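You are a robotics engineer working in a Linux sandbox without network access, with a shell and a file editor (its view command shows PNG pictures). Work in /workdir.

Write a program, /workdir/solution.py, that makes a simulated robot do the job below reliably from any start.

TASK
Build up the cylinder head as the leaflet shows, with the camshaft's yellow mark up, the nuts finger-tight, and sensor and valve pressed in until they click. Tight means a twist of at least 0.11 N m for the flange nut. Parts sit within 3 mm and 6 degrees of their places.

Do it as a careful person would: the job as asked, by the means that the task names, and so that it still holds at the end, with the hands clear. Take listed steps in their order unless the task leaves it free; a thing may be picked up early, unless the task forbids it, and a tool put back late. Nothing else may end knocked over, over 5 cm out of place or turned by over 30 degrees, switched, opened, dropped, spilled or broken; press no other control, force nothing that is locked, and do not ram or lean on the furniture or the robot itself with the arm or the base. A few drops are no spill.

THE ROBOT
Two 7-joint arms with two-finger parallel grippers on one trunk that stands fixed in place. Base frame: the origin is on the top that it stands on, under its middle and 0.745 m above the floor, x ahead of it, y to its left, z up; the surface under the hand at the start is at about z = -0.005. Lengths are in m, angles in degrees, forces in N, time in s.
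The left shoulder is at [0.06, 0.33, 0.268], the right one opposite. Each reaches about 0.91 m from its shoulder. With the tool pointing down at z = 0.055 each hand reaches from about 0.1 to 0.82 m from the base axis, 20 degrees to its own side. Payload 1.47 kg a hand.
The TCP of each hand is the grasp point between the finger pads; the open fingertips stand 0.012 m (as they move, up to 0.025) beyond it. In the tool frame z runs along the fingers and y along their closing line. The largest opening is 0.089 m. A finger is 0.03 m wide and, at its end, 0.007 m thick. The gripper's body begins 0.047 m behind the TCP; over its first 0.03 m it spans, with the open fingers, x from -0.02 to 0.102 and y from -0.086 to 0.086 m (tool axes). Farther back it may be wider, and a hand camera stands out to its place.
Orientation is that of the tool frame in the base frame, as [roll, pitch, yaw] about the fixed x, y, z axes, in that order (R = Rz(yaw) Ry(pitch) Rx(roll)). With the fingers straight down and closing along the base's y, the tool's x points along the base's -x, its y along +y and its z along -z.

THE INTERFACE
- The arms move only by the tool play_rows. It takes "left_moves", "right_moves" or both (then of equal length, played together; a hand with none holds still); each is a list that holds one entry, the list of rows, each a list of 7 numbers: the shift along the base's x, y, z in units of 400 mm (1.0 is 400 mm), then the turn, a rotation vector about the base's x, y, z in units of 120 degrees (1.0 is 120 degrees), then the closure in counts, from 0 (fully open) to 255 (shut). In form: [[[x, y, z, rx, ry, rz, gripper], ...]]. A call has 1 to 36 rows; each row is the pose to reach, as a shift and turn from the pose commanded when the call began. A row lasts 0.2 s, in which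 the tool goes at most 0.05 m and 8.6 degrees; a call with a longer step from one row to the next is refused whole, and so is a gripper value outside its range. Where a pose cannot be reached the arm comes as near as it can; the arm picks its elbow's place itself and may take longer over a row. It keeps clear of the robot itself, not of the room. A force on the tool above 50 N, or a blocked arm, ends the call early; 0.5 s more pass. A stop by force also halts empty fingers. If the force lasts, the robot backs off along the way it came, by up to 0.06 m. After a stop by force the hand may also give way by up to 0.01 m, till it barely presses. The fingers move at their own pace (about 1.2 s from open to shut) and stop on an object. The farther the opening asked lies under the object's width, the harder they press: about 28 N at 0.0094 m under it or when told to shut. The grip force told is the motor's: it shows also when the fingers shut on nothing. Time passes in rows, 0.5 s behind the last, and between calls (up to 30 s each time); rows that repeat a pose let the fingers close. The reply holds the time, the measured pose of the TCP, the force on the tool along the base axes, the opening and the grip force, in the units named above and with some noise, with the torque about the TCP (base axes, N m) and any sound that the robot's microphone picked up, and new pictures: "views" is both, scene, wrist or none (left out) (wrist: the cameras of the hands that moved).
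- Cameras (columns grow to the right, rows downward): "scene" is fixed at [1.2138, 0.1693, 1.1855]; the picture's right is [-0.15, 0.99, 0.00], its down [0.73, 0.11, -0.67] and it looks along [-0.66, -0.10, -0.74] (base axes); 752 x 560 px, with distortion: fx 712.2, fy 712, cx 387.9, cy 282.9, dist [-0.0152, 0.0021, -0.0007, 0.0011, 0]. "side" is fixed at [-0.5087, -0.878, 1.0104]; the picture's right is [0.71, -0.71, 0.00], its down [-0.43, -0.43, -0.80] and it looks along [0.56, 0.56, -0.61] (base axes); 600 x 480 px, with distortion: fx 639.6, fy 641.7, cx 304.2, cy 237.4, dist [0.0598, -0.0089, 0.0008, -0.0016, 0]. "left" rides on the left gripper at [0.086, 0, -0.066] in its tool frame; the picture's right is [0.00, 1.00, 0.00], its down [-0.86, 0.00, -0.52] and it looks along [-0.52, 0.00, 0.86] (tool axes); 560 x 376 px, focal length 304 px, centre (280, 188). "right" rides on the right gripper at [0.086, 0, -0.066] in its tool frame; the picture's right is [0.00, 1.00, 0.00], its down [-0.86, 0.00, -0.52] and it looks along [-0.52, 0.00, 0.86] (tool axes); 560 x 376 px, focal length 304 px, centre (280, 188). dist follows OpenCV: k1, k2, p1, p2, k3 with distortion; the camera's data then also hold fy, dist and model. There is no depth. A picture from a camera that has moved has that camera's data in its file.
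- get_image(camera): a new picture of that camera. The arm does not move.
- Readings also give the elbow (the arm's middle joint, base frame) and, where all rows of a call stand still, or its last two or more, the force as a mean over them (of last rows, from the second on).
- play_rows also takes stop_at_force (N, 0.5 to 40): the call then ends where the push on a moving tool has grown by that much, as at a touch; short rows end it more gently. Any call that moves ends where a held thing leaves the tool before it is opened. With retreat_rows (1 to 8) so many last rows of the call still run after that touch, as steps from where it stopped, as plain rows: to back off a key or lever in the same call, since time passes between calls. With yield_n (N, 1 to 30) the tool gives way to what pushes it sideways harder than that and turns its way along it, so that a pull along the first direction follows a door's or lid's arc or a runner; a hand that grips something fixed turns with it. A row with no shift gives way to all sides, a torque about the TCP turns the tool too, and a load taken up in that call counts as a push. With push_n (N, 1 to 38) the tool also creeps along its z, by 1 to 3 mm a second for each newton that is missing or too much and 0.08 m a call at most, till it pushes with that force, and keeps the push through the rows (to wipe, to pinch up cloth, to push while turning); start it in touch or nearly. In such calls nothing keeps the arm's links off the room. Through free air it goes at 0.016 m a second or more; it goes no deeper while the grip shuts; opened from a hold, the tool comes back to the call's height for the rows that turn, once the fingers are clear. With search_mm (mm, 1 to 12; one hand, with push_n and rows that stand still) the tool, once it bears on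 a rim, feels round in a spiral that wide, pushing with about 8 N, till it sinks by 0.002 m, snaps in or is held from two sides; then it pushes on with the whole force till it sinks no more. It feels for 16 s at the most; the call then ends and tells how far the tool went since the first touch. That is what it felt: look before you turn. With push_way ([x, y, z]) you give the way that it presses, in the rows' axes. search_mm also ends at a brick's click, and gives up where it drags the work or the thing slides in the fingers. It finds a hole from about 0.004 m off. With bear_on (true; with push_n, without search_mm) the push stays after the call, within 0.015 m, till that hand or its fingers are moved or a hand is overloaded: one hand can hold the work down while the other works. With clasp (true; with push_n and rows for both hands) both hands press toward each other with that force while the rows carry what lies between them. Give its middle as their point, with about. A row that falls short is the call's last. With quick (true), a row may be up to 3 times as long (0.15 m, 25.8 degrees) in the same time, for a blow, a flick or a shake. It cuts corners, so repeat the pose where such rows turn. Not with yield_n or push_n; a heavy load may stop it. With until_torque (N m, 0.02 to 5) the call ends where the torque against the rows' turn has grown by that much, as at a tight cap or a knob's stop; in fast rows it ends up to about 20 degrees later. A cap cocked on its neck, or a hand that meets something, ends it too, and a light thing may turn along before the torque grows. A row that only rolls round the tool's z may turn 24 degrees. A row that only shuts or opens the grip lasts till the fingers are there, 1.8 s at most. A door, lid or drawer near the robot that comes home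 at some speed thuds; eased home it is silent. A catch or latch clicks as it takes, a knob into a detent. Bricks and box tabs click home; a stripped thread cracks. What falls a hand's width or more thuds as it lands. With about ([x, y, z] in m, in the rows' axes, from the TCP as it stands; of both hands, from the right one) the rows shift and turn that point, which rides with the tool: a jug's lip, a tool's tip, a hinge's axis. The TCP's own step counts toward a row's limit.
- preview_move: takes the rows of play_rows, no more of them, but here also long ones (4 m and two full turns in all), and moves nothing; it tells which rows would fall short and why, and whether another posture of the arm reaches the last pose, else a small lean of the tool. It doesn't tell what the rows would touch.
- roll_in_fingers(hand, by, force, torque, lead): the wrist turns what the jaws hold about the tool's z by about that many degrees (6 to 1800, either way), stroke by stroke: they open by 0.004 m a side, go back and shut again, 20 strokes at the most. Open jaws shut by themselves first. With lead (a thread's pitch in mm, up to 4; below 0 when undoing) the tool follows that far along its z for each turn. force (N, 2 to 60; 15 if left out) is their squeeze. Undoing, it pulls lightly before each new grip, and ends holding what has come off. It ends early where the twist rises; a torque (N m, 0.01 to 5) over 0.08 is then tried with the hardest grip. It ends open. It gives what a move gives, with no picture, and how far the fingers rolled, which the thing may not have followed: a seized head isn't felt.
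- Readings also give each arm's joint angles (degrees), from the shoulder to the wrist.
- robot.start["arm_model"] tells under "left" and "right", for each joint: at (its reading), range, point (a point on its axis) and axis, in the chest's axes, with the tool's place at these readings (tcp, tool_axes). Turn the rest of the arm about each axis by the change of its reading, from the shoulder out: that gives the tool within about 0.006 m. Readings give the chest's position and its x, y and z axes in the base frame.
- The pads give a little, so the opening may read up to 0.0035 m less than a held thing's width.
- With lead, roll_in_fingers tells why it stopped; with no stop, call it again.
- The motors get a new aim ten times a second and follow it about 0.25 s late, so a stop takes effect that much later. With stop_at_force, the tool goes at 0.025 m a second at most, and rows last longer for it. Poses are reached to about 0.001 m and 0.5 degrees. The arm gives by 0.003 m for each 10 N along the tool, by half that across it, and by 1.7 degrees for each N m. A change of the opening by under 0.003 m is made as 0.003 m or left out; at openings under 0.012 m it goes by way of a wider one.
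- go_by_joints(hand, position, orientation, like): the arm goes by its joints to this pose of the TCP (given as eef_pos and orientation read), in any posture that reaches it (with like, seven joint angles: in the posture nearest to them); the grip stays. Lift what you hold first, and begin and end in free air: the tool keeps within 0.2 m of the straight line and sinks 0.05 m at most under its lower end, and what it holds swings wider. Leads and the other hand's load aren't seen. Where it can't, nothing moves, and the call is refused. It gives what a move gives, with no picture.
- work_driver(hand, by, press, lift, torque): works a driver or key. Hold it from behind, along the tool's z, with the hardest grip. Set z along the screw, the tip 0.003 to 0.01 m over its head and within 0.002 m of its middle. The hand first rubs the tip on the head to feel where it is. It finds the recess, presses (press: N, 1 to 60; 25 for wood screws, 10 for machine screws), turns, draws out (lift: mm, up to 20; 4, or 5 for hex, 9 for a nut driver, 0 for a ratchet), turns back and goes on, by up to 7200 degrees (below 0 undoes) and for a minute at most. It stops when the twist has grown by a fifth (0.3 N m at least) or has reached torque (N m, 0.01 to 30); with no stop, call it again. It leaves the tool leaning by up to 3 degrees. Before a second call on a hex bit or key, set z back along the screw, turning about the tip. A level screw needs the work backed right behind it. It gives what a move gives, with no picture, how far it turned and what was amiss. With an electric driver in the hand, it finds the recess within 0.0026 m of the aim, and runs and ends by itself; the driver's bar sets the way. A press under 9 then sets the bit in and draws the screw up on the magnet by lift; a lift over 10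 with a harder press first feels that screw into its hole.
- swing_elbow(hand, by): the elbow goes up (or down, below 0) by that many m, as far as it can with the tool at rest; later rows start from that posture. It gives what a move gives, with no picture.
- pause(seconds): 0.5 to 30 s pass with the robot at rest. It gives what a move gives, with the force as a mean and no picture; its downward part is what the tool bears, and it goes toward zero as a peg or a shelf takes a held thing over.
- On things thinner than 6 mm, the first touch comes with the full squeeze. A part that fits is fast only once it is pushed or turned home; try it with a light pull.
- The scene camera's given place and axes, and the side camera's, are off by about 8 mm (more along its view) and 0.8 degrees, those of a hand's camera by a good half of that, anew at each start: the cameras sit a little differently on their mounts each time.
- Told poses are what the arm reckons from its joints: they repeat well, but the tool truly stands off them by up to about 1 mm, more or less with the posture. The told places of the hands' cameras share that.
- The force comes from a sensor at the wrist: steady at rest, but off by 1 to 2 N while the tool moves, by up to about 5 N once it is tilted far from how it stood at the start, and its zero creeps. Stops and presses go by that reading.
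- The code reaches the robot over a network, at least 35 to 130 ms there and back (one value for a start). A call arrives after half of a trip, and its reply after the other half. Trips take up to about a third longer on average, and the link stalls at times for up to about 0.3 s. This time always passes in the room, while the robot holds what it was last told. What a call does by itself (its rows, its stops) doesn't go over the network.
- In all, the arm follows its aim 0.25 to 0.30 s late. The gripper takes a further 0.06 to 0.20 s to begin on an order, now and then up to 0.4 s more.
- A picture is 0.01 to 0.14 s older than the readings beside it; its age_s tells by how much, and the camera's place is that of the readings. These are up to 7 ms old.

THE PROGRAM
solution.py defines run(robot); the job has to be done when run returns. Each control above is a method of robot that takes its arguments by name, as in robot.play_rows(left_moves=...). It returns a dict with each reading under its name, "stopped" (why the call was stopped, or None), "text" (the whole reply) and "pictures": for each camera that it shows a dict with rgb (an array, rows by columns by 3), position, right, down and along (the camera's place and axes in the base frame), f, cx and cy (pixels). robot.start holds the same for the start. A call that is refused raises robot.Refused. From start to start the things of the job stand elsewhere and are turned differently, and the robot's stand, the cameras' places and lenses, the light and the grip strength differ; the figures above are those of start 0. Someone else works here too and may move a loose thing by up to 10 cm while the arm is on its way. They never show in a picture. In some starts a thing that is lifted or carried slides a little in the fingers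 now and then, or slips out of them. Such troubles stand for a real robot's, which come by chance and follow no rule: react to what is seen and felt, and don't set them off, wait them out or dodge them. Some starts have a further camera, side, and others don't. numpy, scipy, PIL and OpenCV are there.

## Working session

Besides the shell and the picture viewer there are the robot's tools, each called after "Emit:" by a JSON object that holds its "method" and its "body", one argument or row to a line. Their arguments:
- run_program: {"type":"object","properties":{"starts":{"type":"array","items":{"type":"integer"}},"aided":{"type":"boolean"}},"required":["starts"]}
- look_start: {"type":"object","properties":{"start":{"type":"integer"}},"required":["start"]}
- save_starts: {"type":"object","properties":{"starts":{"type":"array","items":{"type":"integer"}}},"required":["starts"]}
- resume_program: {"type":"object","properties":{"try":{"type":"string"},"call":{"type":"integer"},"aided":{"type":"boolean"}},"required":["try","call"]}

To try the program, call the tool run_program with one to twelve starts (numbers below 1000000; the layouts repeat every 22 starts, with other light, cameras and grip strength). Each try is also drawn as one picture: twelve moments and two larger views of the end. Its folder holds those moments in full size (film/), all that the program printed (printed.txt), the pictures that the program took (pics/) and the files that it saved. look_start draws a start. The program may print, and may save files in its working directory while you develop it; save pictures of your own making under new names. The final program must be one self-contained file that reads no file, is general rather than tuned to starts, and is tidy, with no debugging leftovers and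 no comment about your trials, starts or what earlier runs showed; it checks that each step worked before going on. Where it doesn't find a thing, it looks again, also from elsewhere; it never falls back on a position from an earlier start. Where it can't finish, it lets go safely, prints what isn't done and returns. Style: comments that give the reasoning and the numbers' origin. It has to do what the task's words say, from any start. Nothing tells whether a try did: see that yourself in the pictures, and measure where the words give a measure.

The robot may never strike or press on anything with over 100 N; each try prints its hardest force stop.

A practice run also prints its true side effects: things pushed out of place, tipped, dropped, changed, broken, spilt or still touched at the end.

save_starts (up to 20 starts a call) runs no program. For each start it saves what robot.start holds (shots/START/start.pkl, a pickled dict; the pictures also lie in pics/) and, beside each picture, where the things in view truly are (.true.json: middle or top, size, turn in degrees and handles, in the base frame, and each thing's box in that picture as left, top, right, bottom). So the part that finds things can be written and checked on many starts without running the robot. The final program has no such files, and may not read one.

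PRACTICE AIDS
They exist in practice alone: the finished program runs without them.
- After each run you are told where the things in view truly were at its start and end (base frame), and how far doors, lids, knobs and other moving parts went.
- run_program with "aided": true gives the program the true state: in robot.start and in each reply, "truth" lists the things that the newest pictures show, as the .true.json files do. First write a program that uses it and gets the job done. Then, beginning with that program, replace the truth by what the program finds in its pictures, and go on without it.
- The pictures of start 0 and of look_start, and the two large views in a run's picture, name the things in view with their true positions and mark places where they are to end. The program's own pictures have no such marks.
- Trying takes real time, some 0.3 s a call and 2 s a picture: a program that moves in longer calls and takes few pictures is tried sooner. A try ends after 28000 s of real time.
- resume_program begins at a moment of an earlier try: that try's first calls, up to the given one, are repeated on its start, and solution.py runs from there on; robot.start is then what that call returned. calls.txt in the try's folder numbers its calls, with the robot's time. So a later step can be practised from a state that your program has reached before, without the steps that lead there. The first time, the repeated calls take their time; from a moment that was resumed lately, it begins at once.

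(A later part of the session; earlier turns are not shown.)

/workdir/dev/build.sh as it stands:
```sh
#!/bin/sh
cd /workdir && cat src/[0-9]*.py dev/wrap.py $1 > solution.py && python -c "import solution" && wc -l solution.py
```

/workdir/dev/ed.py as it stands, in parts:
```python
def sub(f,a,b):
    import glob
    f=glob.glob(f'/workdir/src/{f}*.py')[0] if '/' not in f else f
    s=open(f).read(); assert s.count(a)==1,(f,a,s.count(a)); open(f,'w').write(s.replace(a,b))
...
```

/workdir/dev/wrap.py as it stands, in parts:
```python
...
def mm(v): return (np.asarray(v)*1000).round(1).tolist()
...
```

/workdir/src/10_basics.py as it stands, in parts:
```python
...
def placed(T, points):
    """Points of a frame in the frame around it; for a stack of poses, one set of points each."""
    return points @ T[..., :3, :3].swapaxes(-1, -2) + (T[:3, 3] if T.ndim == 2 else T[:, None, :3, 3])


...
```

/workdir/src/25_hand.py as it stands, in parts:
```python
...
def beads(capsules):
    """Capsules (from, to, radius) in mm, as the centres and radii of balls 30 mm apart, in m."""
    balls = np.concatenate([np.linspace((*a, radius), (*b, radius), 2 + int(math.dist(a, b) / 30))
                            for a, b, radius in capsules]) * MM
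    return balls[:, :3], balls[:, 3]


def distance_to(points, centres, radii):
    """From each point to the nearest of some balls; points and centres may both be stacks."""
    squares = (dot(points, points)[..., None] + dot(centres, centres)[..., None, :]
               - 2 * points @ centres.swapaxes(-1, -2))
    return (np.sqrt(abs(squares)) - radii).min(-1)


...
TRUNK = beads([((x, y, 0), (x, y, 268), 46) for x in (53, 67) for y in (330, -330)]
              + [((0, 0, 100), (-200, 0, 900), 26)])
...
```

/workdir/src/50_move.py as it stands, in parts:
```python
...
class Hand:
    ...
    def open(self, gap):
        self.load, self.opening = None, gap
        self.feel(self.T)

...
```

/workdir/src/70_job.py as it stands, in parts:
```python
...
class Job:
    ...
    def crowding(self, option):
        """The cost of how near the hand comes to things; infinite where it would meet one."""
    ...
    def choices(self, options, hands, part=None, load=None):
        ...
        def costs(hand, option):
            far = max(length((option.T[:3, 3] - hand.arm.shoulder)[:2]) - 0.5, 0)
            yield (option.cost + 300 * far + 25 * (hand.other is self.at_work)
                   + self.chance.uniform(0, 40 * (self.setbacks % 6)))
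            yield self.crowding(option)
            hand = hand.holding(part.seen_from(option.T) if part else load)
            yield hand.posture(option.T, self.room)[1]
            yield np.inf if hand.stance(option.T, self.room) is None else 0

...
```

```bash
cd /workdir; sed -n 292,332p src/70_job.py; cat src/25_hand.py
```

```text
            return any(self.ways_up(part, True))
        return not fitting_grasps(part) or self.way_to_fit(part, seat)

    def free_spots(self, hand, seat):
        """Places on the bench with room around them, in easy reach and near the seat, best first."""
        spots = np.mgrid[0.19:0.6:0.04, -0.56:0.57:0.04, 0:1].reshape(3, -1).T + self.floor * UP
        spots = spots[~grown(~self.bench, 35)[BENCH.index(spots)]]
        own, other = (length((spots - each.arm.shoulder)[:, :2]) for each in (hand, hand.other))
        costs = (100 * length(spots - seat.at) - 3000 * self.room.from_things(spots)
                 + 200 * abs(own - 0.4) + 1000 * np.maximum(0.3 - np.minimum(own, other), 0))
        return spots[costs.argsort()]

    def ways_down(self, part, hand, grasp, seat, turn_over):
        """Yields tool poses that lay a part down on a free spot, once it is held by a grasp."""
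        load = part.seen_from(grasp.T)
        held = placed(load.T, part.shape.corners[::5])
        tools = [spin(UP, yaw) @ T
                 for T in layings(part, grasp, turn_over) for yaw in range(0, 360, 30)]
        for spot in self.free_spots(hand, seat) if tools else ():
            # With some chance in it, a part is not laid the same awkward way time after time.
            options = [Option(T, grasp.width + 0.012, self.chance.uniform(0, 40))
                       for T in pose(spot) @ np.array(tools)
                       if self.room.from_things(placed(T, held)).min() > 0.02
                       and self.bench[BENCH.index(placed(T, held))].all()
                       and distance_to(placed(T, held), *TRUNK).min() > 0.09]
            for _, option in itertools.islice(self.choices(options, [hand], load=load), 3):
                yield option.T

    # ---- handling

    def hover(self, hand, T):
        """Brings the hand over a pose, in the posture that it will need down there."""
        self.map_room()
        self.use(hand)
        if length((hand.T - T)[:2, 3]) > 0.003 or degrees_apart(hand.T, T) > 3:
            stance = hand.stance(T, self.room, 0.03 if hand.load else HOVER)
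            hand.travel(raised(T, HOVER), self.room, stance)

    def reach_down(self, hand, T):
        """Goes down to a pose, or to a touch within 4 mm of it; returns the pose that it took."""
        short = hand.lower(T, 0.005)
# ---------------------------------------------------------------------------- the robot's body

FULL_GAP = 0.0887
CAMERA_AT, CAMERA_LOOKS = np.array([0.086, 0, -0.066]), np.array([-0.52, 0, 0.86])


def looking_at(target, distance, yaw, tilt):
    """The tool pose that has a target in the middle of its picture; tilt 31 looks straight down."""
    return pose(target) @ pointing_down(yaw, tilt) @ pose(-CAMERA_AT - distance * CAMERA_LOOKS)


def drawn_out(T):
    """The tool 25 mm up along its pads, so that rolled fingers pass what lies between them."""
    return pose(0.025 * unit(UP - T[2, 1] * T[:3, 1])) @ T


def fingertip(gap):
    """How far the fingertips stand beyond the TCP: each finger swings on a 55 mm link."""
    return np.sqrt(0.055**2 - (gap / 2 - 0.009)**2) - 0.030


def jaws(gap):
    """Both fingers with their linkage, in the tool's frame."""
    inner, tip = gap / 2 / MM, fingertip(gap) / MM
    # Half the width, then from and to beyond the pad's face, then from and to behind the tip.
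    blocks = ((15.5, 0, 7, 0, 9), (15.5, 0, 13, 9, 39), (10, 2, 22, 39, 50), (10, 0, 33, 50, 66),
              (8, 0, 41, 66, 76), (8, 0, 46, 76, 100))
    return Shape([(box(half, (far - near) / 2, 0, side * (inner + (far + near) / 2)),
                   tip - back, tip - front)
                  for half, near, far, front, back in blocks for side in (1, -1)])


# The gripper's body in two steps, the box on its back, the camera, its strut, and the flange.
PALM = Shape([(box(21, 45), -77, -47), (box(37, 50), -150, -77), (box(13, 18, -43), -120, -82),
              (box(15, 15, 95), -100, -64), (box(29, 15, 66), -130, -85), (box(40, 40), -180, -150)])


@functools.lru_cache(None)
def skin(gap, spacing):
    """Points on the hand's blocks, about so far apart near the tips and twice that elsewhere."""
    points = []
    for block in jaws(gap).clouds + PALM.clouds:
        low, high = block.min(0), block.max(0)
        counts = np.ceil((high - low) / spacing / (1 if high[2] > 0 else 2)).astype(int)
        steps = np.indices(counts + 1).reshape(3, -1).T
        points.append(low + (high - low) * steps[(steps % counts == 0).any(1)] / counts)
    return np.concatenate(points)


def beads(capsules):
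    """Capsules (from, to, radius) in mm, as the centres and radii of balls 30 mm apart, in m."""
    balls = np.concatenate([np.linspace((*a, radius), (*b, radius), 2 + int(math.dist(a, b) / 30))
                            for a, b, radius in capsules]) * MM
    return balls[:, :3], balls[:, 3]


def distance_to(points, centres, radii):
    """From each point to the nearest of some balls; points and centres may both be stacks."""
    squares = (dot(points, points)[..., None] + dot(centres, centres)[..., None, :]
               - 2 * points @ centres.swapaxes(-1, -2))
    return (np.sqrt(abs(squares)) - radii).min(-1)


# The arms' columns, which the controller takes to be longer in x, and the camera post between them.
TRUNK = beads([((x, y, 0), (x, y, 268), 46) for x in (53, 67) for y in (330, -330)]
              + [((0, 0, 100), (-200, 0, 900), 26)])


class Arm:
    """An arm's kinematics, from the joint axes that the robot reports. Postures are in degrees."""

    # For each link, capsules round the right arm as it points straight up, from its shoulder.
    LINKS = (
        [((0, 0, 0), (0, 20, 0), 50)],
        [((0, 68, 0), (0, 68, 90), 46), ((0, 68, 90), (0, 0, 150), 42)],
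        [((0, 0, 150), (0, 0, 230), 45), ((0, 0, 230), (52, 0, 293), 45)],
        [((52, -65, 293), (-10, -65, 345), 44), ((-10, -65, 345), (-25, 0, 410), 40)],
        [((-25, 0, 410), (-25, 0, 490), 42), ((-25, 0, 490), (-25, -60, 560), 26),
         ((-25, -60, 560), (-25, -55, 636), 32)],
        [((-25, -20, 636), (-101, 0, 636), 42), ((-101, 0, 636), (-101, 0, 720), 42)])
    # The same for the hand, in the tool's frame: body, knuckles, camera, fingers and their tips.
    HAND = (((0, 0, -95), (0, 0, -160), 45), ((0, -45, -45), (0, 45, -45), 25),
            ((30, 0, -110), (92, 0, -82), 22), ((0, -24, -5), (0, 24, -5), 25),
            *(((x, -16, 23), (x, 16, 23), 0) for x in (-14, 14)))

    def __init__(self, start, side):
        model = start['arm_model'][side]
        chest = frame(start['chest position'], start['chest axes'])
        self.range = np.array(model['range'])
        self.axis, self.point = unit(model['axis'] @ chest[:3, :3].T), placed(chest, model['point'])
        # All is referred to the posture in which every joint reads zero.
        links = self.links(-np.array(model['at']))
        self.axis = apply(links[:, :3, :3], self.axis)
        self.point = apply(links[:, :3, :3], self.point) + links[:, :3, 3]
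        self.upright = links[6] @ chest @ frame(model['tcp'], model['tool_axes'])
        self.shoulder, self.outward = self.point[1], np.sign(self.point[1, 1])
        centres, radii = zip(*map(beads, self.LINKS))
        self.centres = [self.shoulder + c * [1, -self.outward, 1] for c in centres]
        self.centres.append(placed(self.upright, beads(self.HAND)[0]))
        self.radii = np.concatenate([*radii, beads(self.HAND)[1]])
        self.link = np.repeat(range(7), [len(c) for c in self.centres])

    def links(self, postures):
        """How each link has moved from the zero posture, for one posture or a stack."""
        moved = [np.eye(4)]
        for axis, point, angles in zip(self.axis, self.point, np.radians(postures).T):
            R = turn(axis, angles)
            moved.append(moved[-1] @ pose(point - R @ point, R))
        return np.array(moved[1:])

    def tool(self, postures):
        return self.links(postures)[6] @ self.upright

    def balls(self, postures):
        return np.concatenate(list(map(placed, self.links(postures), self.centres)), -2)

    def sweep(self, a, b):
        """How far any part from the elbow on moves between two postures."""
        return length(self.balls(a) - self.balls(b))[self.link > 1].max()

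    def postures(self, T):
        """Postures that reach a tool pose: for each angle of the last joint, in closed form."""
        a, shoulder, elbow, wrist = self.axis, *self.point[1::2]
        last = T @ inverse(self.upright)
        q7 = np.radians(np.arange(-170, 171))
        R6 = last[:3, :3] @ turn(a[6], -q7)
        reach = placed(last, self.point[6]) + R6 @ (wrist - self.point[6]) - shoulder
        # The distance from shoulder to wrist sets the elbow.
        upper, fore = length(elbow - shoulder), length(wrist - elbow)
        bend = (upper**2 + fore**2 - dot(reach, reach)) / (2 * upper * fore)
        q4 = angle_about(a[3], wrist - elbow, shoulder - elbow) - np.arccos(bend.clip(-1, 1))
        q4 = (q4 + np.pi / 2) % (2 * np.pi) - np.pi / 2
        R4 = turn(a[3], q4)
        bent, aim = unit(elbow - shoulder + R4 @ (wrist - elbow)), unit(reach)
        normal = unit(np.cross(bent, aim))
        aimed = turn(normal, angle_about(normal, bent, aim))
        # The arm then swivels about that line until the fifth and sixth axes are square.
        a5, a6 = apply(aimed, R4 @ a[4]), R6 @ a[5]
        fixed = dot(aim, a5) * dot(aim, a6)
        c, s = dot(a5, a6) - fixed, dot(np.cross(aim, a5), a6)
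        square = -fixed / np.maximum(np.hypot(c, s), 1e-9)
        found = []
        for branch, side in itertools.product((1, -1), repeat=2):
            R3 = turn(aim, np.arctan2(s, c) + branch * np.arccos(square.clip(-1, 1))) @ aimed
            R56, a2 = (R3 @ R4).swapaxes(1, 2) @ R6, side * unit(np.cross(a[0], R3 @ a[2]))
            found.append(np.c_[
                angle_about(a[0], a[1], a2), angle_about(a2, a[2], R3 @ a[2]),
                -angle_about(a[2], a[1], apply(R3.swapaxes(1, 2), a2)), q4,
                angle_about(a[4], a[5], R56 @ a[5]), -angle_about(a[5], a[4], a[4] @ R56), q7,
            ][(abs(bend) < 1) & (abs(square) < 1)])
        q = np.degrees(np.concatenate(found))
        # Postures with the wrist turned over are left out: the controller does not always find them.
        return q[((q > self.range[:, 0] + 6) & (q < self.range[:, 1] - 6)).all(1)
                 & (abs(q[:, 4]) < 100) & (q[:, 5] > 0)]

    def strain(self, postures, T):
        """How awkward postures are. Best is the arm facing its work, with the elbow up, the wrist
        bent the usual way and all joints far from their stops."""
        q1, q2, q3, q4, q5, q6, q7 = postures.T
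        facing = -self.outward * heading(T[:3, 3] - self.shoulder)
        return (0.3 * (abs(q1 - facing) + abs(q3) + abs(q5)) + 2 * abs(q3 * np.sin(np.radians(q2)))
                + 3 * np.maximum([20 - q6, 35 - q4, q4 - 165, abs(q7) - 150], 0).sum(0))
```

```bash
cd /workdir; cat src/50_move.py; cat /tmp/t41.py; nproc
```

```text
# ---------------------------------------------------------------------------- moving a hand

# From this height over its goal, the hand has a last look and then goes straight down.
HOVER = 0.075
# A posture that costs more than this has the elbow down or the shoulder wound up.
CONTORTED = 150


class Hand:
    """One arm with its gripper and camera. The load is what it holds, placed in the tool's frame."""

    def __init__(self, robot, side):
        self.robot, self.side, self.reply = robot, side, robot.start
        self.arm, self.camera = Arm(robot.start, side), Camera()
        self.opening, self.load, self.other, self.clicked = self.gap, None, None, False
        # What is added to the margins round the robot itself, when the controller has balked.
        self.wariness = 0
        # Only one arm works at a time; the other one reckons with this posture.
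        self.resting = self.joints

    def reading(self, name):
        return np.array(self.reply[f'{self.side}_{name}'])

    @property
    def T(self):
        return pose(self.reading('eef_pos'),
                    Rot.from_euler('xyz', self.reading('orientation'), degrees=True).as_matrix())

    @property
    def gap(self):
        return float(self.reading('finger_gap'))

    @property
    def joints(self):
        return self.reading('joint angles')

    @property
    def held(self):
        return Thing(self.load.shape, self.T @ self.load.T)

    def holding(self, load):
        """A copy of the hand with another load, to plan with."""
        twin = copy.copy(self)
        twin.load = load
        return twin

    def call(self, control, **arguments):
        """Runs a control and returns why it stopped, if it did."""
        self.reply = getattr(self.robot, control)(**arguments)
        stopped = self.reply['stopped'] or ''
        if re.search('heard:.*(snap|click)', self.reply['text']):
            self.clicked = self.other.clicked = True
        if self.load and ('left the tool' in stopped or self.gap < 0.005):
            part, self.load = self.held, None
            raise Lost(f'the {part.shape.name} slipped out of the fingers', part.at)
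        return stopped

    def rows(self, T, step):
        """A straight move. It starts from the measured pose, so it mends what the last one missed."""
        here = self.T
        shift, swing = (T - here)[:3, 3], Rot.from_matrix((T @ inverse(here))[:3, :3]).as_rotvec(True)
        count = int(min(max(length(shift) / step, length(swing) / 7) + 1, 36))
        return {f'{self.side}_moves': [[
            np.r_[share * shift / 0.4, share * swing / 120, 255 * max(1 - self.opening / FULL_GAP, 0)]
            .tolist() for share in np.arange(1, count + 1) / count]]}

    def feel(self, T, step=0.005, **how):
        """Moves in a way that may meet something; returns why it stopped, if it did."""
        rows = self.rows(T, step)
        shift = (T - self.T)[:3, 3]
        if length(shift) > 0.02:
            short = re.findall(r'short by ([.\d]+) m and ([.\d]+)', self.robot.preview_move(**rows)['text'])
            # On the way up, the hand gains more room than a small swerve costs it.
            if (np.array(short, float).reshape(-1, 2) > ((0.01, 6) if shift[2] > 0.02 else (0.003, 2))).any():
                self.wariness += 0.004
                raise Failed('the arm cannot go straight there')
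        return self.call('play_rows', **rows, **how)

    def move(self, T, step=0.03):
        if self.feel(T, step):
            raise Failed('the hand met something')

    def withdraw(self):
        outside = drawn_out(self.T)
        self.move(outside, 0.015)
        self.move(raised(outside, 0.05))

    def lower(self, T, step):
        """Goes down to a pose, or until it touches; returns how far above the pose it is then."""
        self.feel(T, step, stop_at_force=5)
        return (self.T - T)[2, 3]

    def press(self, force, depth):
        """Presses down up to a force, by some depth at most. After a click, 18 N takes a plug home.

        The arm gives 0.3 to 0.8 mm for each newton, so a step of 1.2 mm adds 4 N at most. Under
        the load it also bends sideways, which would jam a plug, so each step yields to that.
        """
        unloaded, start = self.reading('ft_force'), self.T
        asked = push = gone = np.zeros(3)
        for _ in range(int((depth + force * 0.8 * MM) / 0.0012) + 1):
            step = np.r_[push[:2] * 0.2 * MM, -0.0012]
            self.feel(pose(step) @ self.T)
            asked, gone = asked + step, (self.T - start)[:3, 3]
            push = self.reading('ft_force') - unloaded
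            if push[2] > (18 if self.clicked else force) or -gone[2] > depth:
                break
        self.feel(pose(gone - asked) @ self.T)

    def open(self, gap):
        self.load, self.opening = None, gap
        self.feel(self.T)

    def look(self):
        # A row that stands still lets the arm settle first: pictures are older than readings.
        self.feel(self.T, views='wrist')
        return View(self.reply['pictures'][self.side], self.camera, self.T, self.gap)

    def swept_by_load(self):
        """Points on the load. The camshaft can pivot in the jaws until it meets the gripper, at 35 degrees."""
        if not self.load:
            return np.zeros((0, 3))
        sag = -35 * np.sign(placed(self.load.T, BALANCE)[0]) * (self.load.shape is CAMSHAFT)
        return np.concatenate([placed(spin(Y, angle) @ self.load.T, self.load.shape.corners[::7])
                               for angle in {0, sag}])

    def clearance(self, tools, room):
        points = np.r_[skin(round(self.gap, 2), 0.012), self.swept_by_load()]
        return room.clearance(placed(tools, points)).min(-1)

    def slack(self, postures, room):
        """How much nearer the arm might come to anything, in each posture.

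        The controller keeps an arm up to 28 mm from itself and the trunk, as they are modelled
        here, and up to 42 mm from the other arm.
        """
        arm, other = self.arm, (self.other.arm.balls(self.other.resting), self.other.arm.radii)
        balls, outer = arm.balls(postures), arm.link > 2
        shoulder = balls[:, arm.link < 2], arm.radii[arm.link < 2]
        carried = placed(arm.tool(postures), self.swept_by_load())
        gaps = [(room.clearance(balls) - arm.radii - 0.012)[:, outer & (arm.link < 6)]]
        for own, body, margin in ((outer, TRUNK, 0.028), (outer, other, 0.042), (arm.link > 4, shoulder, 0.028)):
            gaps += [distance_to(balls[:, own], *body) - arm.radii[own] - margin - self.wariness,
                     distance_to(carried, *body) - 0.012]
        return np.concatenate(gaps, 1).min(1)

    def posture(self, T, room, near=None):
        """The easiest clear posture for a pose, or the nearest to another, and its cost."""
        postures, best = self.arm.postures(T), (None, np.inf)
        cost = self.arm.strain(postures, T) if near is None else length(postures - near)
        for batch in np.split(cost.argsort(), range(4, len(cost), 40)):
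            if not len(batch) or best[1] < cost[batch[0]]:
                break
            slack = self.slack(postures[batch], room)
            total = np.where(slack > 0, cost[batch] + 3000 * np.maximum(0.015 - slack, 0), np.inf)
            if total.min() < best[1]:
                best = postures[batch[total.argmin()]], total.min()
        return best

    def stance(self, T, room, height=HOVER):
        """The posture in free air from which the arm gets smoothly down to a pose, or None."""
        below, cost = self.posture(T, room)
        top = self.free_air(raised(T, height), room)
        for step in np.linspace(T, top, 2 + int((top - T)[2, 3] / 0.04))[1:]:
            above = self.posture(step, room, below)[0] if cost < CONTORTED else None
            if above is None or self.arm.sweep(below, above) > 0.08:
                return None
            below = above
        return below

    def free_air(self, T, room):
        """The pose, raised until hand and load have 25 mm of room."""
        for height in np.arange(0, 0.6, 0.01):
            if self.clearance(raised(T, height), room) >= 0.025:
                return raised(T, height)
        raise Failed('there is no free air above the place')

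    def travel(self, T, room, stance=None):
        """Goes straight up into free air, and from there by the joints to the free air over a pose."""
        if stance is None:
            stance, cost = self.posture(self.free_air(T, room), room)
            if cost > CONTORTED:
                raise Failed('the place is out of reach')
        if self.clearance(self.T, room) < 0.02:
            self.move(self.free_air(self.T, room), 0.02)
        self.swing(stance, room)

    def stations(self, ends, room):
        """Postures that a way may lead through: over and around its ends, and high over the bench."""
        tools = self.arm.tool(ends)
        steps = np.r_[np.outer((0.05, 0.11, 0.16, 0.22, 0.32), UP), level(ring(0.12, corners=5), 0.05)]
        places = [(pose(step) @ T, end) for end, T in zip(ends, tools) for step in steps]
        places += [(raised(self.outstretched(yaw, 0.36), height), None)
                   for yaw in range(-120, 121, 30) for height in {0, -0.17 * bool(self.load)}]
        if self.load:
            sides = np.r_[ring(0.12, corners=8), ring(0.22, corners=8)]
            places += [(self.free_air(pose((*side, z - T[2, 3])) @ T, room), end)
                       for end, T in zip(ends, tools) for side in sides for z in tools[:, 2, 3]]
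        found = [self.posture(T, room, near) for T, near in places]
        return [posture for posture, cost in found if cost < np.inf]

    def swing(self, goal, room):
        """Takes the cheapest clear chain of joint moves; a stop costs as much as 30 degrees of travel.

        A part that slips rolls about as far as it fell. So a load is kept low for as long as may be.
        """
        ends = np.array([self.joints, goal])
        postures = np.array([*ends, *self.stations(ends, room)])
        cost = length((postures[:, None] - postures) * [1, 2, 1, 1, 0.5, 0.5, 0.3]) + 30
        if self.load:
            places = placed(self.arm.tool(postures), self.load.at[None])
            lines = np.linspace(places, places.swapaxes(0, 1), 9)
            cost *= ((lines[..., 2] - room.floor)**2).mean(0) + 0.05**2
            # Ways that lead straight through something are tried last.
            cost[room.from_things(lines).min(0) < 0.015] *= 20
        here = refusals = 0
        clear = functools.cache(lambda a, b: self.way_is_clear(postures[a], postures[b], room))
        while here != 1:
            following = dijkstra(cost, indices=1, return_predecessors=True)[1]
            if following[here] < 0 or refusals > 2:
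                self.wariness += 0.004 * bool(refusals)
                raise Failed('there is no clear way')
            a = here
            while a != 1 and clear(a, following[a]):
                a = following[a]
            if a == 1 and self.go_by_joints(postures[following[here]]):
                here = following[here]
                continue
            if a == 1:
                a, refusals, postures[here] = here, refusals + 1, self.joints
                clear.cache_clear()
            cost[a, following[a]] = cost[following[a], a] = np.inf

    def outstretched(self, yaw, radius):
        """A pose high over the bench, in the direction yaw from the shoulder."""
        place = self.arm.shoulder + turn(UP, np.radians(yaw)) @ [radius, 0, 0.15]
        return pose(place) @ pointing_down(yaw)

    def way_is_clear(self, start, goal, room):
        """From a tight spot, any way will do on which it gets no tighter."""
        postures = np.linspace(start, goal, 3 + int(abs(goal - start).max() / 2))
        return all(spare.min() > min(spare[0], 0) - MM for spare in (
            self.clearance(self.arm.tool(postures), room) - 0.015, self.slack(postures, room)))

    def go_by_joints(self, goal):
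        """Turns all joints evenly to a posture; returns whether the controller went along.

        On a wide or sagging arc, or a long move through odd postures, it may seek a posture and
        a way of its own, blind to the room. Such moves are cut into pieces.
        """
        def in_one_piece(postures, points):
            bulge = length(points - np.linspace(points[0], points[-1], len(points))).max()
            odd = postures[:, 5].min() < 25 or abs(postures[:, 4]).max() > 70
            return (bulge < 0.17 and points[:, 2].min() > points[[0, -1], 2].min() - 0.035
                    and not (odd and np.ptp(postures, axis=0).max() > 22))

        postures, most = np.linspace(self.joints, goal, 33), 32
        while len(postures) > 1 and most:
            tools = self.arm.tool(postures[:most + 1])
            end = max((k for k in range(1, len(tools))
                       if in_one_piece(postures[:k + 1], tools[:k + 1, :3, 3])), default=1)
            try:
                stopped = self.call(
                    'go_by_joints', hand=self.side, position=tools[end, :3, 3].tolist(),
                    orientation=Rot.from_matrix(tools[end, :3, :3]).as_euler('xyz', True).tolist(),
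                    like=postures[end].tolist())
            except self.robot.Refused:
                most = end // 2
                continue
            if stopped or abs(self.joints - postures[end]).max() > 60:
                raise Failed('the arm did not get where it was sent')
            postures = postures[end:]
        return len(postures) == 1


exec(open('dev/drops.py').read())
fit=lambda *a,**k:(1,100); recognise=lambda *a,**k:1; VERB=True
def nosurvey(): raise Failed('survey')
if ARGS[0]=='cam':
  for mark in map(float,ARGS[1:]):
    job=load_state('041_start125/state08.pkl'); job.portraits=lambda:[]; job.inspect=lambda p:True; job.survey=nosurvey
    job.loose=[p for p in job.loose if p.shape is not CAMSHAFT]
    job.loose.append(Thing(CAMSHAFT,pose([.1918,-.0626,job.floor+.0198])@spin(UP,-79+90)@spin(X,88)@spin(UP,mark)))
    print('MARK',mark_angle(job.loose[-1]),job.floor,len(job.fitted)); t=time.process_time()
    _l=Job.lay_down
    def l(s,h,T):
        _l(s,h,T); p=s.loose[0]; m=mark_angle(p); g=0 if abs(m)<45 else -92 if -135<m<0 else -170 if -170<m<0 else 100 if 0<m<100 else m; p.T=p.T@spin(UP,g-m); print(round(m),'   now mark',round(mark_angle(s.loose[0])),s.loose[0].at.round(3))
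    Job.lay_down=l
    print(job.persist(job.install,job.seats[8],attempts=3),'cpu',time.process_time()-t,flush=True); Job.lay_down=_l
else:
    job=load_state(ARGS[0]); job.portraits=lambda:[]; job.inspect=lambda p:True; job.survey=nosurvey
    print(job.persist(job.install,job.seats[len(job.fitted)],attempts=4))
2
```

```bash
cd /workdir; sed -n 274,294p src/70_job.py; sed -n 1,40p src/10_basics.py; grep -n "class Room" -A48 src/30_vision.py; awk 'length>100{print FILENAME": "FNR": "length}' src/*.py | wc -l; awk 'length>110{print FILENAME": "FNR": "length}' src/*.py; grep "PRINT\|CRASH" runs/043_start39/log.txt | cut -c1-160; cat dev/ed.py
```

```text
        return next((option.T for _, option in self.choices(options, [hand], load=load)), None)

    def way_to_fit(self, part, seat):
        """A hand and grasp that get a part straight into the seat, or None."""
        for hand, grasp in itertools.islice(self.choices(fitting_grasps(part), self.hands, part), 12):
            if self.way_into(seat, hand, part.seen_from(grasp.T), grasp.width) is not None:
                return hand, grasp
        return None

    def ways_up(self, part, turn_over):
        """Yields the hands and grasps that take a part so that it can be laid down again."""
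        options = handling_grasps(part, heading(self.head.T[:, 0]), self.chance)
        options = [grasp for grasp in options if layings(part, grasp, turn_over)]
        return self.choices(options, self.hands, part)

    def leads_on(self, part, seat):
        """Whether there is room for the next step with a part. To turn a small one takes little."""
        if part.shape is CAMSHAFT and abs(mark_angle(part)) > 45:
            return any(self.ways_up(part, True))
        return not fitting_grasps(part) or self.way_to_fit(part, seat)

"""Builds up the cylinder head in the leaflet's order.

The hand cameras survey the bench and are calibrated on the head's bolt holes. Each part is then
looked at from close by, gripped in a way that is clear of everything around it, and fitted by
feel. A part that cannot be gripped as its place needs is first put down on a free spot.

Poses are 4 x 4 matrices in the base frame. Lengths are in m, those of shapes in mm.
"""
import contextlib
import copy
import functools
import heapq
import itertools
import math
import re
from collections import Counter, namedtuple

import cv2
import numpy as np
from scipy import ndimage
from scipy.optimize import least_squares
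from scipy.sparse.csgraph import dijkstra
from scipy.spatial.transform import Rotation as Rot

MM = 0.001
X, Y, UP = np.eye(3)
inverse = np.linalg.inv


class Failed(Exception):
    """An attempt did not work; another may be made."""


class Lost(Failed):
    """A part went missing; the second argument is the place where it was last known."""


# ---------------------------------------------------------------------------- geometry

def length(v):
69
src/45_parts.py: 81: 111
src/50_move.py: 120: 111
src/50_move.py: 142: 113
[590 c356] PRINT Setback: the arm cannot go straight there.
[640 c370] PRINT Setback: the arm cannot go straight there.
[688 c382] PRINT Setback: the arm cannot go straight there.
[688 c382] PRINT Setback: no exhaust tappet can be gripped.
[688 c382] PRINT Setback: no exhaust tappet can be gripped.
def sub(f,a,b):
    import glob
    f=glob.glob(f'/workdir/src/{f}*.py')[0] if '/' not in f else f
    s=open(f).read(); assert s.count(a)==1,(f,a,s.count(a)); open(f,'w').write(s.replace(a,b))
def redef(f,name,new):
    import glob,re
    f=glob.glob(f'/workdir/src/{f}*.py')[0]; L=open(f).read().split('\n')
    i=[k for k,l in enumerate(L) if re.match(rf'\s*(def|class) {name}\b',l)]; assert len(i)==1,(name,i); i=i[0]
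    ind=len(L[i])-len(L[i].lstrip()); j=i+1
    while j<len(L) and (not L[j].strip() or len(L[j])-len(L[j].lstrip())>ind): j+=1
    while not L[j-1].strip(): j-=1
    if not new:
        while j<len(L) and not L[j].strip(): j+=1
    open(f,'w').write('\n'.join(L[:i]+(new.strip('\n').split('\n') if new else [])+L[j:]))
```

```bash
cd /workdir; cat src/45_parts.py; grep -n "STAND\b\|FEET" src/20_shapes.py; sed -n '/^FEET/,+8p;/^STAND/,+8p' src/20_shapes.py
```

```text
def best_views(thing, views, fixtures, count=3):
    """The views that show most of a thing, from nearest by."""
    points = placed(thing.T, thing.shape.corners[::7])
    worth = {}
    for view in sorted(views, key=lambda view: length(view.eye - thing.at)):
        share = view.sees(points, fixtures).mean()
        if share:
            worth[view] = share**2 / length(view.eye - thing.at)
        if len(worth) > 2 * count:
            break
    return sorted(worth, key=worth.get, reverse=True)[:count]


def is_round(part):
    """Whether a part looks the same from all sides, as it stands."""
    return part.shape in TAPPETS + PLUGS and abs(part.T[2, 2]) > 0.9


def leeway(part, shift):
    """The twists within which a part that lies still is fitted."""
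    axis, across = part.T[:3, 2], unit(np.cross(UP, part.T[:3, 2]))
    if part.shape is CAMSHAFT:
        return freedom(shift, shift, [(UP, 300 * shift), (across, 300 * shift), (axis, 12)])
    return freedom(shift, 0, [] if is_round(part) else [(UP, 30 if part.shape is NUT else 10)])


LEANING = freedom(0.003, 0.005, [(UP, 8), (X, 14), (Y, 14)])


def shading(part, view):
    """From -1 to 1, how far light and dark bear out which end of a part is which."""
    eye = placed(inverse(part.T), view.eye)
    fan = part.T @ spin(UP, heading(eye) + np.arange(-50, 51, 10))

    def light(points):
        points = placed(fan, np.multiply(points, MM))
        seen = view.sees(points.reshape(-1, 3)).mean() > 0.6
        return view.sample(view.project(points))[..., 0].mean(0) * seen

    if part.shape is VALVE:
        spigot, connector = light([(8.2, 0, -27), (7.7, 0, 25)])
        return np.clip(spigot - connector, -1, 1)
    if part.shape in TAPPETS and 0.42 < abs(unit(eye)[2]) < 0.97:
        # Seen aslant, the far wall of the recess is a band that is 0.3 or more darker than what
        # lies on either side of it. On the plain end no band is darker than 0.1.
        end, radius = np.sign(eye[2]), part.shape.spans[0][1] / 2 / MM
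        across = light([(inset - radius, 0, 13 * end) for inset in np.arange(1.4, 9, 0.25)])
        band = max(min(across[:k + 1].max(), across[k:k + 11].max()) - across[k] for k in range(len(across)))
        return end * np.clip((0.18 - band) / 0.1, -1, 1) * across.any()
    return 0


Likeness = namedtuple('Likeness', 'evidence share part')


def likeness(part, views, twists, others, favour=0.0):
    """Fits a copy of a part. Any clutter bears out a quarter of its edges; the rest is evidence."""
    part = copy.copy(part)
    share, visible = fit(part, views, twists, others)
    ends = np.mean([shading(part, view) for view in views])
    return Likeness((share + favour + 0.1 * ends - 0.25) * visible, share, part)


def likeliest(found):
    return max(found, key=lambda each: each.evidence, default=None)


def recognise(part, views, others, thorough=False):
    """Fits a part anew, and also as it might lie otherwise; returns the share of edges borne out.

    Only several views from all round tell every way to lie, and whether it leans on something.
    """
    if part.shape is CAMSHAFT:
        # It may have rolled aside, so its line is found before its turn.
        across = unit(np.cross(UP, part.T[:3, 2]))
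        lines = (Thing(CAMSHAFT, pose(k * 0.008 * across) @ part.T) for k in range(-3, 4))
        line = likeliest(likeness(each, views, leeway(each, 0.005), others) for each in lines).part
        poses = line.T @ spin(UP, np.arange(0, 360, 24))
    elif thorough:
        foot = pose([*part.at[:2], placed(part.T, part.shape.corners)[:, 2].min()])
        poses = [foot @ spin(UP, yaw) @ rest for rest in part.shape.rests for yaw in yaws_of(part.shape, rest)]
    elif part.shape in TAPPETS and not is_round(part):
        poses = []
    else:
        poses = [part.T @ spin(X if abs(part.T[2, 2]) > 0.9 else unit(part.T[2, :3] * [1, 1, 0]), 180)]
    # What is believed is given up only for what is better by more than the scatter of the fits.
    found = [likeness(each, views, leeway(each, 0.005), others, 0.04 * (each is part))
             for each in (part, *(Thing(part.shape, T) for T in poses))]
    if thorough and part.shape is not CAMSHAFT:
        for flat in heapq.nlargest(3, found, key=lambda each: each.share):
            propped = flat
            for _ in range(3):
                propped = likeness(propped.part, views, LEANING, others, -0.04)
            found += [propped] * bool(propped.part.at[2] > flat.part.at[2] + 0.002)
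    _, share, best = likeliest(found)
    part.T = best.T
    return share


def changed_place(before, after, head, added):
    """Where on the head the pictures from all sides have changed, other than by the added parts."""
    cells = np.mgrid[-0.08:0.081:0.004, -0.2:0.201:0.004, 0:0.1:0.004]
    points, votes = placed(head.T, cells.reshape(3, -1).T), np.zeros(cells[0].size)
    pairs = [(old, new) for old in before for new in after if length(old.eye - new.eye) < 0.005]
    for old, new in pairs:
        # The arm's pose repeats to 1 mm, so both pictures have all but the same lines of sight.
        was, now = (view.sample(view.project(points).reshape(-1, cells.shape[3], 2)).reshape(-1, 3)
                    for view in (old, new))
        change = length((now - was - np.median(now - was, 0)) * [1, 2, 1])
        votes += np.where(new.sees(points, hidden=grown(new.outline(added), 2)),
                          np.clip(change / 0.15 - 1, 0, 1), 0.4) / len(pairs)
    score = ndimage.gaussian_filter(votes.reshape(cells[0].shape)**4, 1.5, mode='constant')
    return points[score.argmax()], score.max()


def tumbled(kind, place, views, others):
    """The best likeness of a part that lies across a place, turned in any way at all."""
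    twists = freedom(0.005, 0.005, [(axis, 15) for axis in (X, Y, UP)])
    count, chance = 600 if kind is CAP else 200, np.random.default_rng()
    within = chance.uniform(-0.35, 0.35, (count, 3)) * np.ptp(kind.corners, axis=0)
    parts = [Thing(kind, pose(place, R) @ pose(point))
             for R, point in zip(Rot.random(count).as_matrix(), within)]
    for kept in (count // 4, 30, 12, 6, 1):
        found = heapq.nlargest(kept, (likeness(part, views, twists, others) for part in parts),
                               key=lambda each: each.evidence)
        parts = [each.part for each in found]
    return found[0]


def yaws_of(kind, rest):
    """Turns about the vertical, close enough for a fit, in which a resting part looks different."""
    on_end = abs(rest[2, 2]) > 0.9
    return [0] if on_end and kind is not CAP else range(0, 180 if on_end else 360, 15)


def guess_camshaft(views, grid, floor, fixtures):
    """Yields evidence and pose. It lies level on its cradle or the pedestals, or with one end down."""
    mosaic = Mosaic(views, grid, floor + 0.03, fixtures)
    yaws = range(0, 180, 2)
    scores = (mosaic.matches(Thing(CAMSHAFT, spin(UP, yaw) @ spin(X, 90))) for yaw in yaws)
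    lies = [raised(spin(X, 90), height) for height in (0.039, 0.057)]
    lies += [raised(T, -placed(T, CAMSHAFT.corners)[:, 2].min()) for T in spin(X, np.arange(70, 110, 3))]
    for (_, best, cell), flip, lie in itertools.product(peaks(scores, 7)[:2], (0, 180), lies):
        shaft = Thing(CAMSHAFT, pose([*grid.point(*cell), floor]) @ spin(UP, yaws[best] + flip) @ lie)
        yield fit(shaft, best_views(shaft, views, fixtures), leeway(shaft, 0.006), fixtures)[0], shaft


def guess_parts(wanted, views, grid, floor, fixtures, taken):
    """Yields evidence and pose for small parts on a level surface; wanted counts each kind."""
    low, high = (Mosaic(views, grid, floor + height, fixtures) for height in (0.011, 0.026))
    free = ~taken[BENCH.index(grid.point(*np.indices(grid.shape)))]
    few = wanted.total() < 4
    for kind, rest in ((kind, rest) for kind in wanted for rest in kind.rests):
        on_end = abs(rest[2, 2]) > 0.9
        mosaic = high if on_end and kind is not NUT else low
        yaws = yaws_of(kind, rest)
        scores = (free * mosaic.matches(Thing(kind, spin(UP, yaw) @ rest)) for yaw in yaws)
        usual = rest is kind.rests[0]
        likely = peaks(scores, 5)[:30 if usual else 10] if few else peaks(scores, 9)[:18 if usual else 4]
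        for (match, best, cell), flip in itertools.product(likely, [0] if on_end else [0, 180]):
            part = Thing(kind, pose([*grid.point(*cell), floor]) @ spin(UP, yaws[best] + flip) @ rest)
            seen_in = best_views(part, views, fixtures)
            share, visible = fit(part, seen_in, leeway(part, 0.004), fixtures)
            if few:
                share = max(share, fit(copy.copy(part), seen_in, LEANING, fixtures)[0])
            # Any clutter bears out some 30 % of a shape's edges; long outlines prove more.
            size = visible / sum((1 / length(view.eye - part.at) for view in seen_in), 1e-9)
            if taken[BENCH.cover(part.clouds())].mean() < 0.4:
                yield (share - 0.3) * np.sqrt(size) * match * (1 if usual else 0.7), part


118:FEET = Thing(Shape(FOOT_PRISMS), pose())
119:STAND = Thing(Shape(FOOT_PRISMS + [(outline + (60, y), -8, top) for y in (330, -330)
FEET = Thing(Shape(FOOT_PRISMS), pose())
STAND = Thing(Shape(FOOT_PRISMS + [(outline + (60, y), -8, top) for y in (330, -330)
STAND = Thing(Shape(FOOT_PRISMS + [(outline + (60, y), -8, top) for y in (330, -330)
                                   for outline, top in ((box(87, 80), -2), (ring(46), 240))]), pose())
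                                   for outline, top in ((box(87, 80), -2), (ring(46), 240))]), pose())




class Kind(Shape):
class Kind(Shape):
    """A kind of part. Its frame has z up, as it is fitted, and the origin on its axis.
    """A kind of part. Its frame has z up, as it is fitted, and the origin on its axis.


    rests: the ways it can lie, the usual one first; each a turn about x, the origin's height
    rests: the ways it can lie, the usual one first; each a turn about x, the origin's height
           and perhaps a roll about its own axis.
```

```bash
cd /workdir; grep -n "class Room" -A40 src/*.py | cut -d- -f3- | cut -c1-120; grep -n "^HEAD" -B12 -A22 src/20_shapes.py | cut -c1-130
python - <<'E'
exec(open('dev/ed.py').read())
sub('70',"""            yield self.crowding(option)
""","""            yield hand.cramping(option.T)
            yield self.crowding(option)
""")
sub('50',"""    def posture(self, T, room, near=None):""","""    def cramping(self, T):
        \"\"\"The cost of the hand's nearness to the trunk, whose margin is known only to a few mm.\"\"\"
        centres, radii = self.arm.HAND
        spare = (distance_to(placed(T, centres), *TRUNK) - radii).min() - 0.028
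        return np.inf if spare < self.wariness else 20000 * max(0.008 - spare, 0)

    def posture(self, T, room, near=None):""")
sub('25',"""    HAND = (((0, 0, -95), (0, 0, -160), 45), ((0, -45, -45), (0, 45, -45), 25),
            ((30, 0, -110), (92, 0, -82), 22), ((0, -24, -5), (0, 24, -5), 25),
            *(((x, -16, 23), (x, 16, 23), 0) for x in (-14, 14)))""","""    HAND = beads([((0, 0, -95), (0, 0, -160), 45), ((0, -45, -45), (0, 45, -45), 25),
                  ((30, 0, -110), (92, 0, -82), 22), ((0, -24, -5), (0, 24, -5), 25),
                  *(((x, -16, 23), (x, 16, 23), 0) for x in (-14, 14))])""")
sub('25',"beads(self.HAND)[0]","self.HAND[0]")
sub('25',"beads(self.HAND)[1]","self.HAND[1]")
E
sh dev/build.sh; (time timeout 100 python /tmp/t41.py 043_start39/state07.pkl) 2>&1 | tail -12 | cut -c1-200 & (time timeout 100 python /tmp/t41.py 041_start127/state07.pkl) 2>&1 | tail -12| cut -c1-200; wait
```

```text
src/10_basics.py:148:class Room:
    """Whatever stands on the bench, as a map of heights: all is solid below its top."""

    REACHES = np.array([0, 1, 2, 4, 6, 9, 13, 18, 24, 31, 39])

    def __init__(self, floor, heights, things=()):
        self.floor, heights = floor, np.float32(np.where(heights > floor, heights, -1))
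        for cloud in (cloud for thing in things for cloud in thing.clouds()):
            np.maximum(heights, cloud[:, 2].max(), heights, where=BENCH.cover([cloud]))
        # Layer k holds the highest point within REACHES[k] cells, in tenths of a mm to save memory.
        self.layers = cv2.merge(list(itertools.accumulate(
            map(disc, np.diff(self.REACHES)), cv2.dilate, initial=np.int16(heights * 1e4))))
        self.aside = np.float32(np.r_[0, self.REACHES[:-1] + 1] * BENCH.cell)

    def from_things(self, points):
        """The distance of points from the nearest thing; at most 80 mm is told."""
        tops = self.layers[BENCH.index(points)] * np.float32(1e-4)
        above = np.maximum(np.float32(points[..., 2:]) - tops, 0)
        return np.sqrt((above**2 + self.aside**2).min(-1, initial=0.08**2))

    def clearance(self, points):
        return np.minimum(self.from_things(points), points[..., 2] - self.floor)


91-        back = inverse(self.T)
92-        return self.shape.hides(placed(back, points), placed(back, eye))
93-
94-
95-# The head's frame: origin in the middle of its deck, x away from the robot, y along the camshaft.
96-DECK = 98.5
97-BOLT_HOLES = np.array([(x, y, 0) for x in (-42, 42) for y in (-145, -45, 45, 145)])
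98-INLET_BORES, EXHAUST_BORES = (-101, -65, 65, 101), (-137, -30, 30, 137)
99-BEARINGS = (0, 167, -167)
100-STUDS = [(x, y) for y in BEARINGS for x in (-24, 24)]
101-SENSOR_BOSS, VALVE_BOSS = (-44, 83), (-44, -83)
102-PEDESTALS = [(box(33, 9, 0, y), 0, 42) for y in BEARINGS]
103:HEAD_BULK = Shape([(box(68, 184), -DECK, 0)] + PEDESTALS)
104-# The casting stands clear of the bench on two bolted rails.
105:HEAD = Shape(
106-    [(box(69, 184), -75, 0)] + PEDESTALS + [(ring(3.9, x, y, 12), 42, 78) for x, y in STUDS]
107-    + [(box(87, 18, 0, y), -DECK, 5 - DECK) for y in (-127, 127)]
108-    + [(ring(6, x, y, 6), -DECK, 11 - DECK) for x in (-78, 78) for y in (-127, 127)]
109-    + [(ring(18, 0, y), 0, 14) for y in INLET_BORES]
110-    + [(ring(16.2, 0, y), 0, 14) for y in EXHAUST_BORES]
111-    + [(ring(13.5, *VALVE_BOSS), 0, 18), (ring(10.5, *SENSOR_BOSS), 0, 18)],
112-    [circle(radius, 0, x, y) for x, y, _ in BOLT_HOLES for radius in (5.2, 10)])
113-
114-# The robot's feet are the arms' flanges and the camera post's base and bracket. With the arms'
115-# columns and the flat plates under them, they make its stand.
116-FOOT_PRISMS = [(ring(63, 60, 330), -8, 12), (ring(63, 60, -330), -8, 12),
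117-               (ring(55), -10, 60), (box(90, 27, -15), 60, 105)]
118-FEET = Thing(Shape(FOOT_PRISMS), pose())
119-STAND = Thing(Shape(FOOT_PRISMS + [(outline + (60, y), -8, top) for y in (330, -330)
120-                                   for outline, top in ((box(87, 80), -2), (ring(46), 240))]), pose())
121-
122-
123-class Kind(Shape):
124-    """A kind of part. Its frame has z up, as it is fitted, and the origin on its axis.
125-
126-    rests: the ways it can lie, the usual one first; each a turn about x, the origin's height
127-           and perhaps a roll about its own axis.
2255 solution.py
  pick exhaust tappet [0.15  0.351 0.012] left yaw 14 lean 39 open+ 12 crowd 0
  LAY exhaust tappet [0.505 0.341 0.03 ] yaw 104 lean 39
  pick exhaust tappet [0.51  0.32  0.011] left yaw -135 lean 0 open+ 12 crowd 0
  into yaw -91 lean 0 crowd 56 [ 34. -21.   1. 154.   1.  47. -56.] cpu 12
True

real	0m13.371s
user	0m11.895s
sys	0m0.125s
  pick exhaust tappet [0.15  0.351 0.011] left yaw 14 lean 39 open+ 12 crowd 0
  LAY exhaust tappet [0.505 0.341 0.03 ] yaw 104 lean 39
  pick exhaust tappet [0.51  0.32  0.011] left yaw -135 lean 0 open+ 12 crowd 0
  into yaw -91 lean 0 crowd 45 [ 34. -21.   1. 154.   1.  47. -56.] cpu 12
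True

real	0m13.808s
user	0m11.965s
sys	0m0.120s
```

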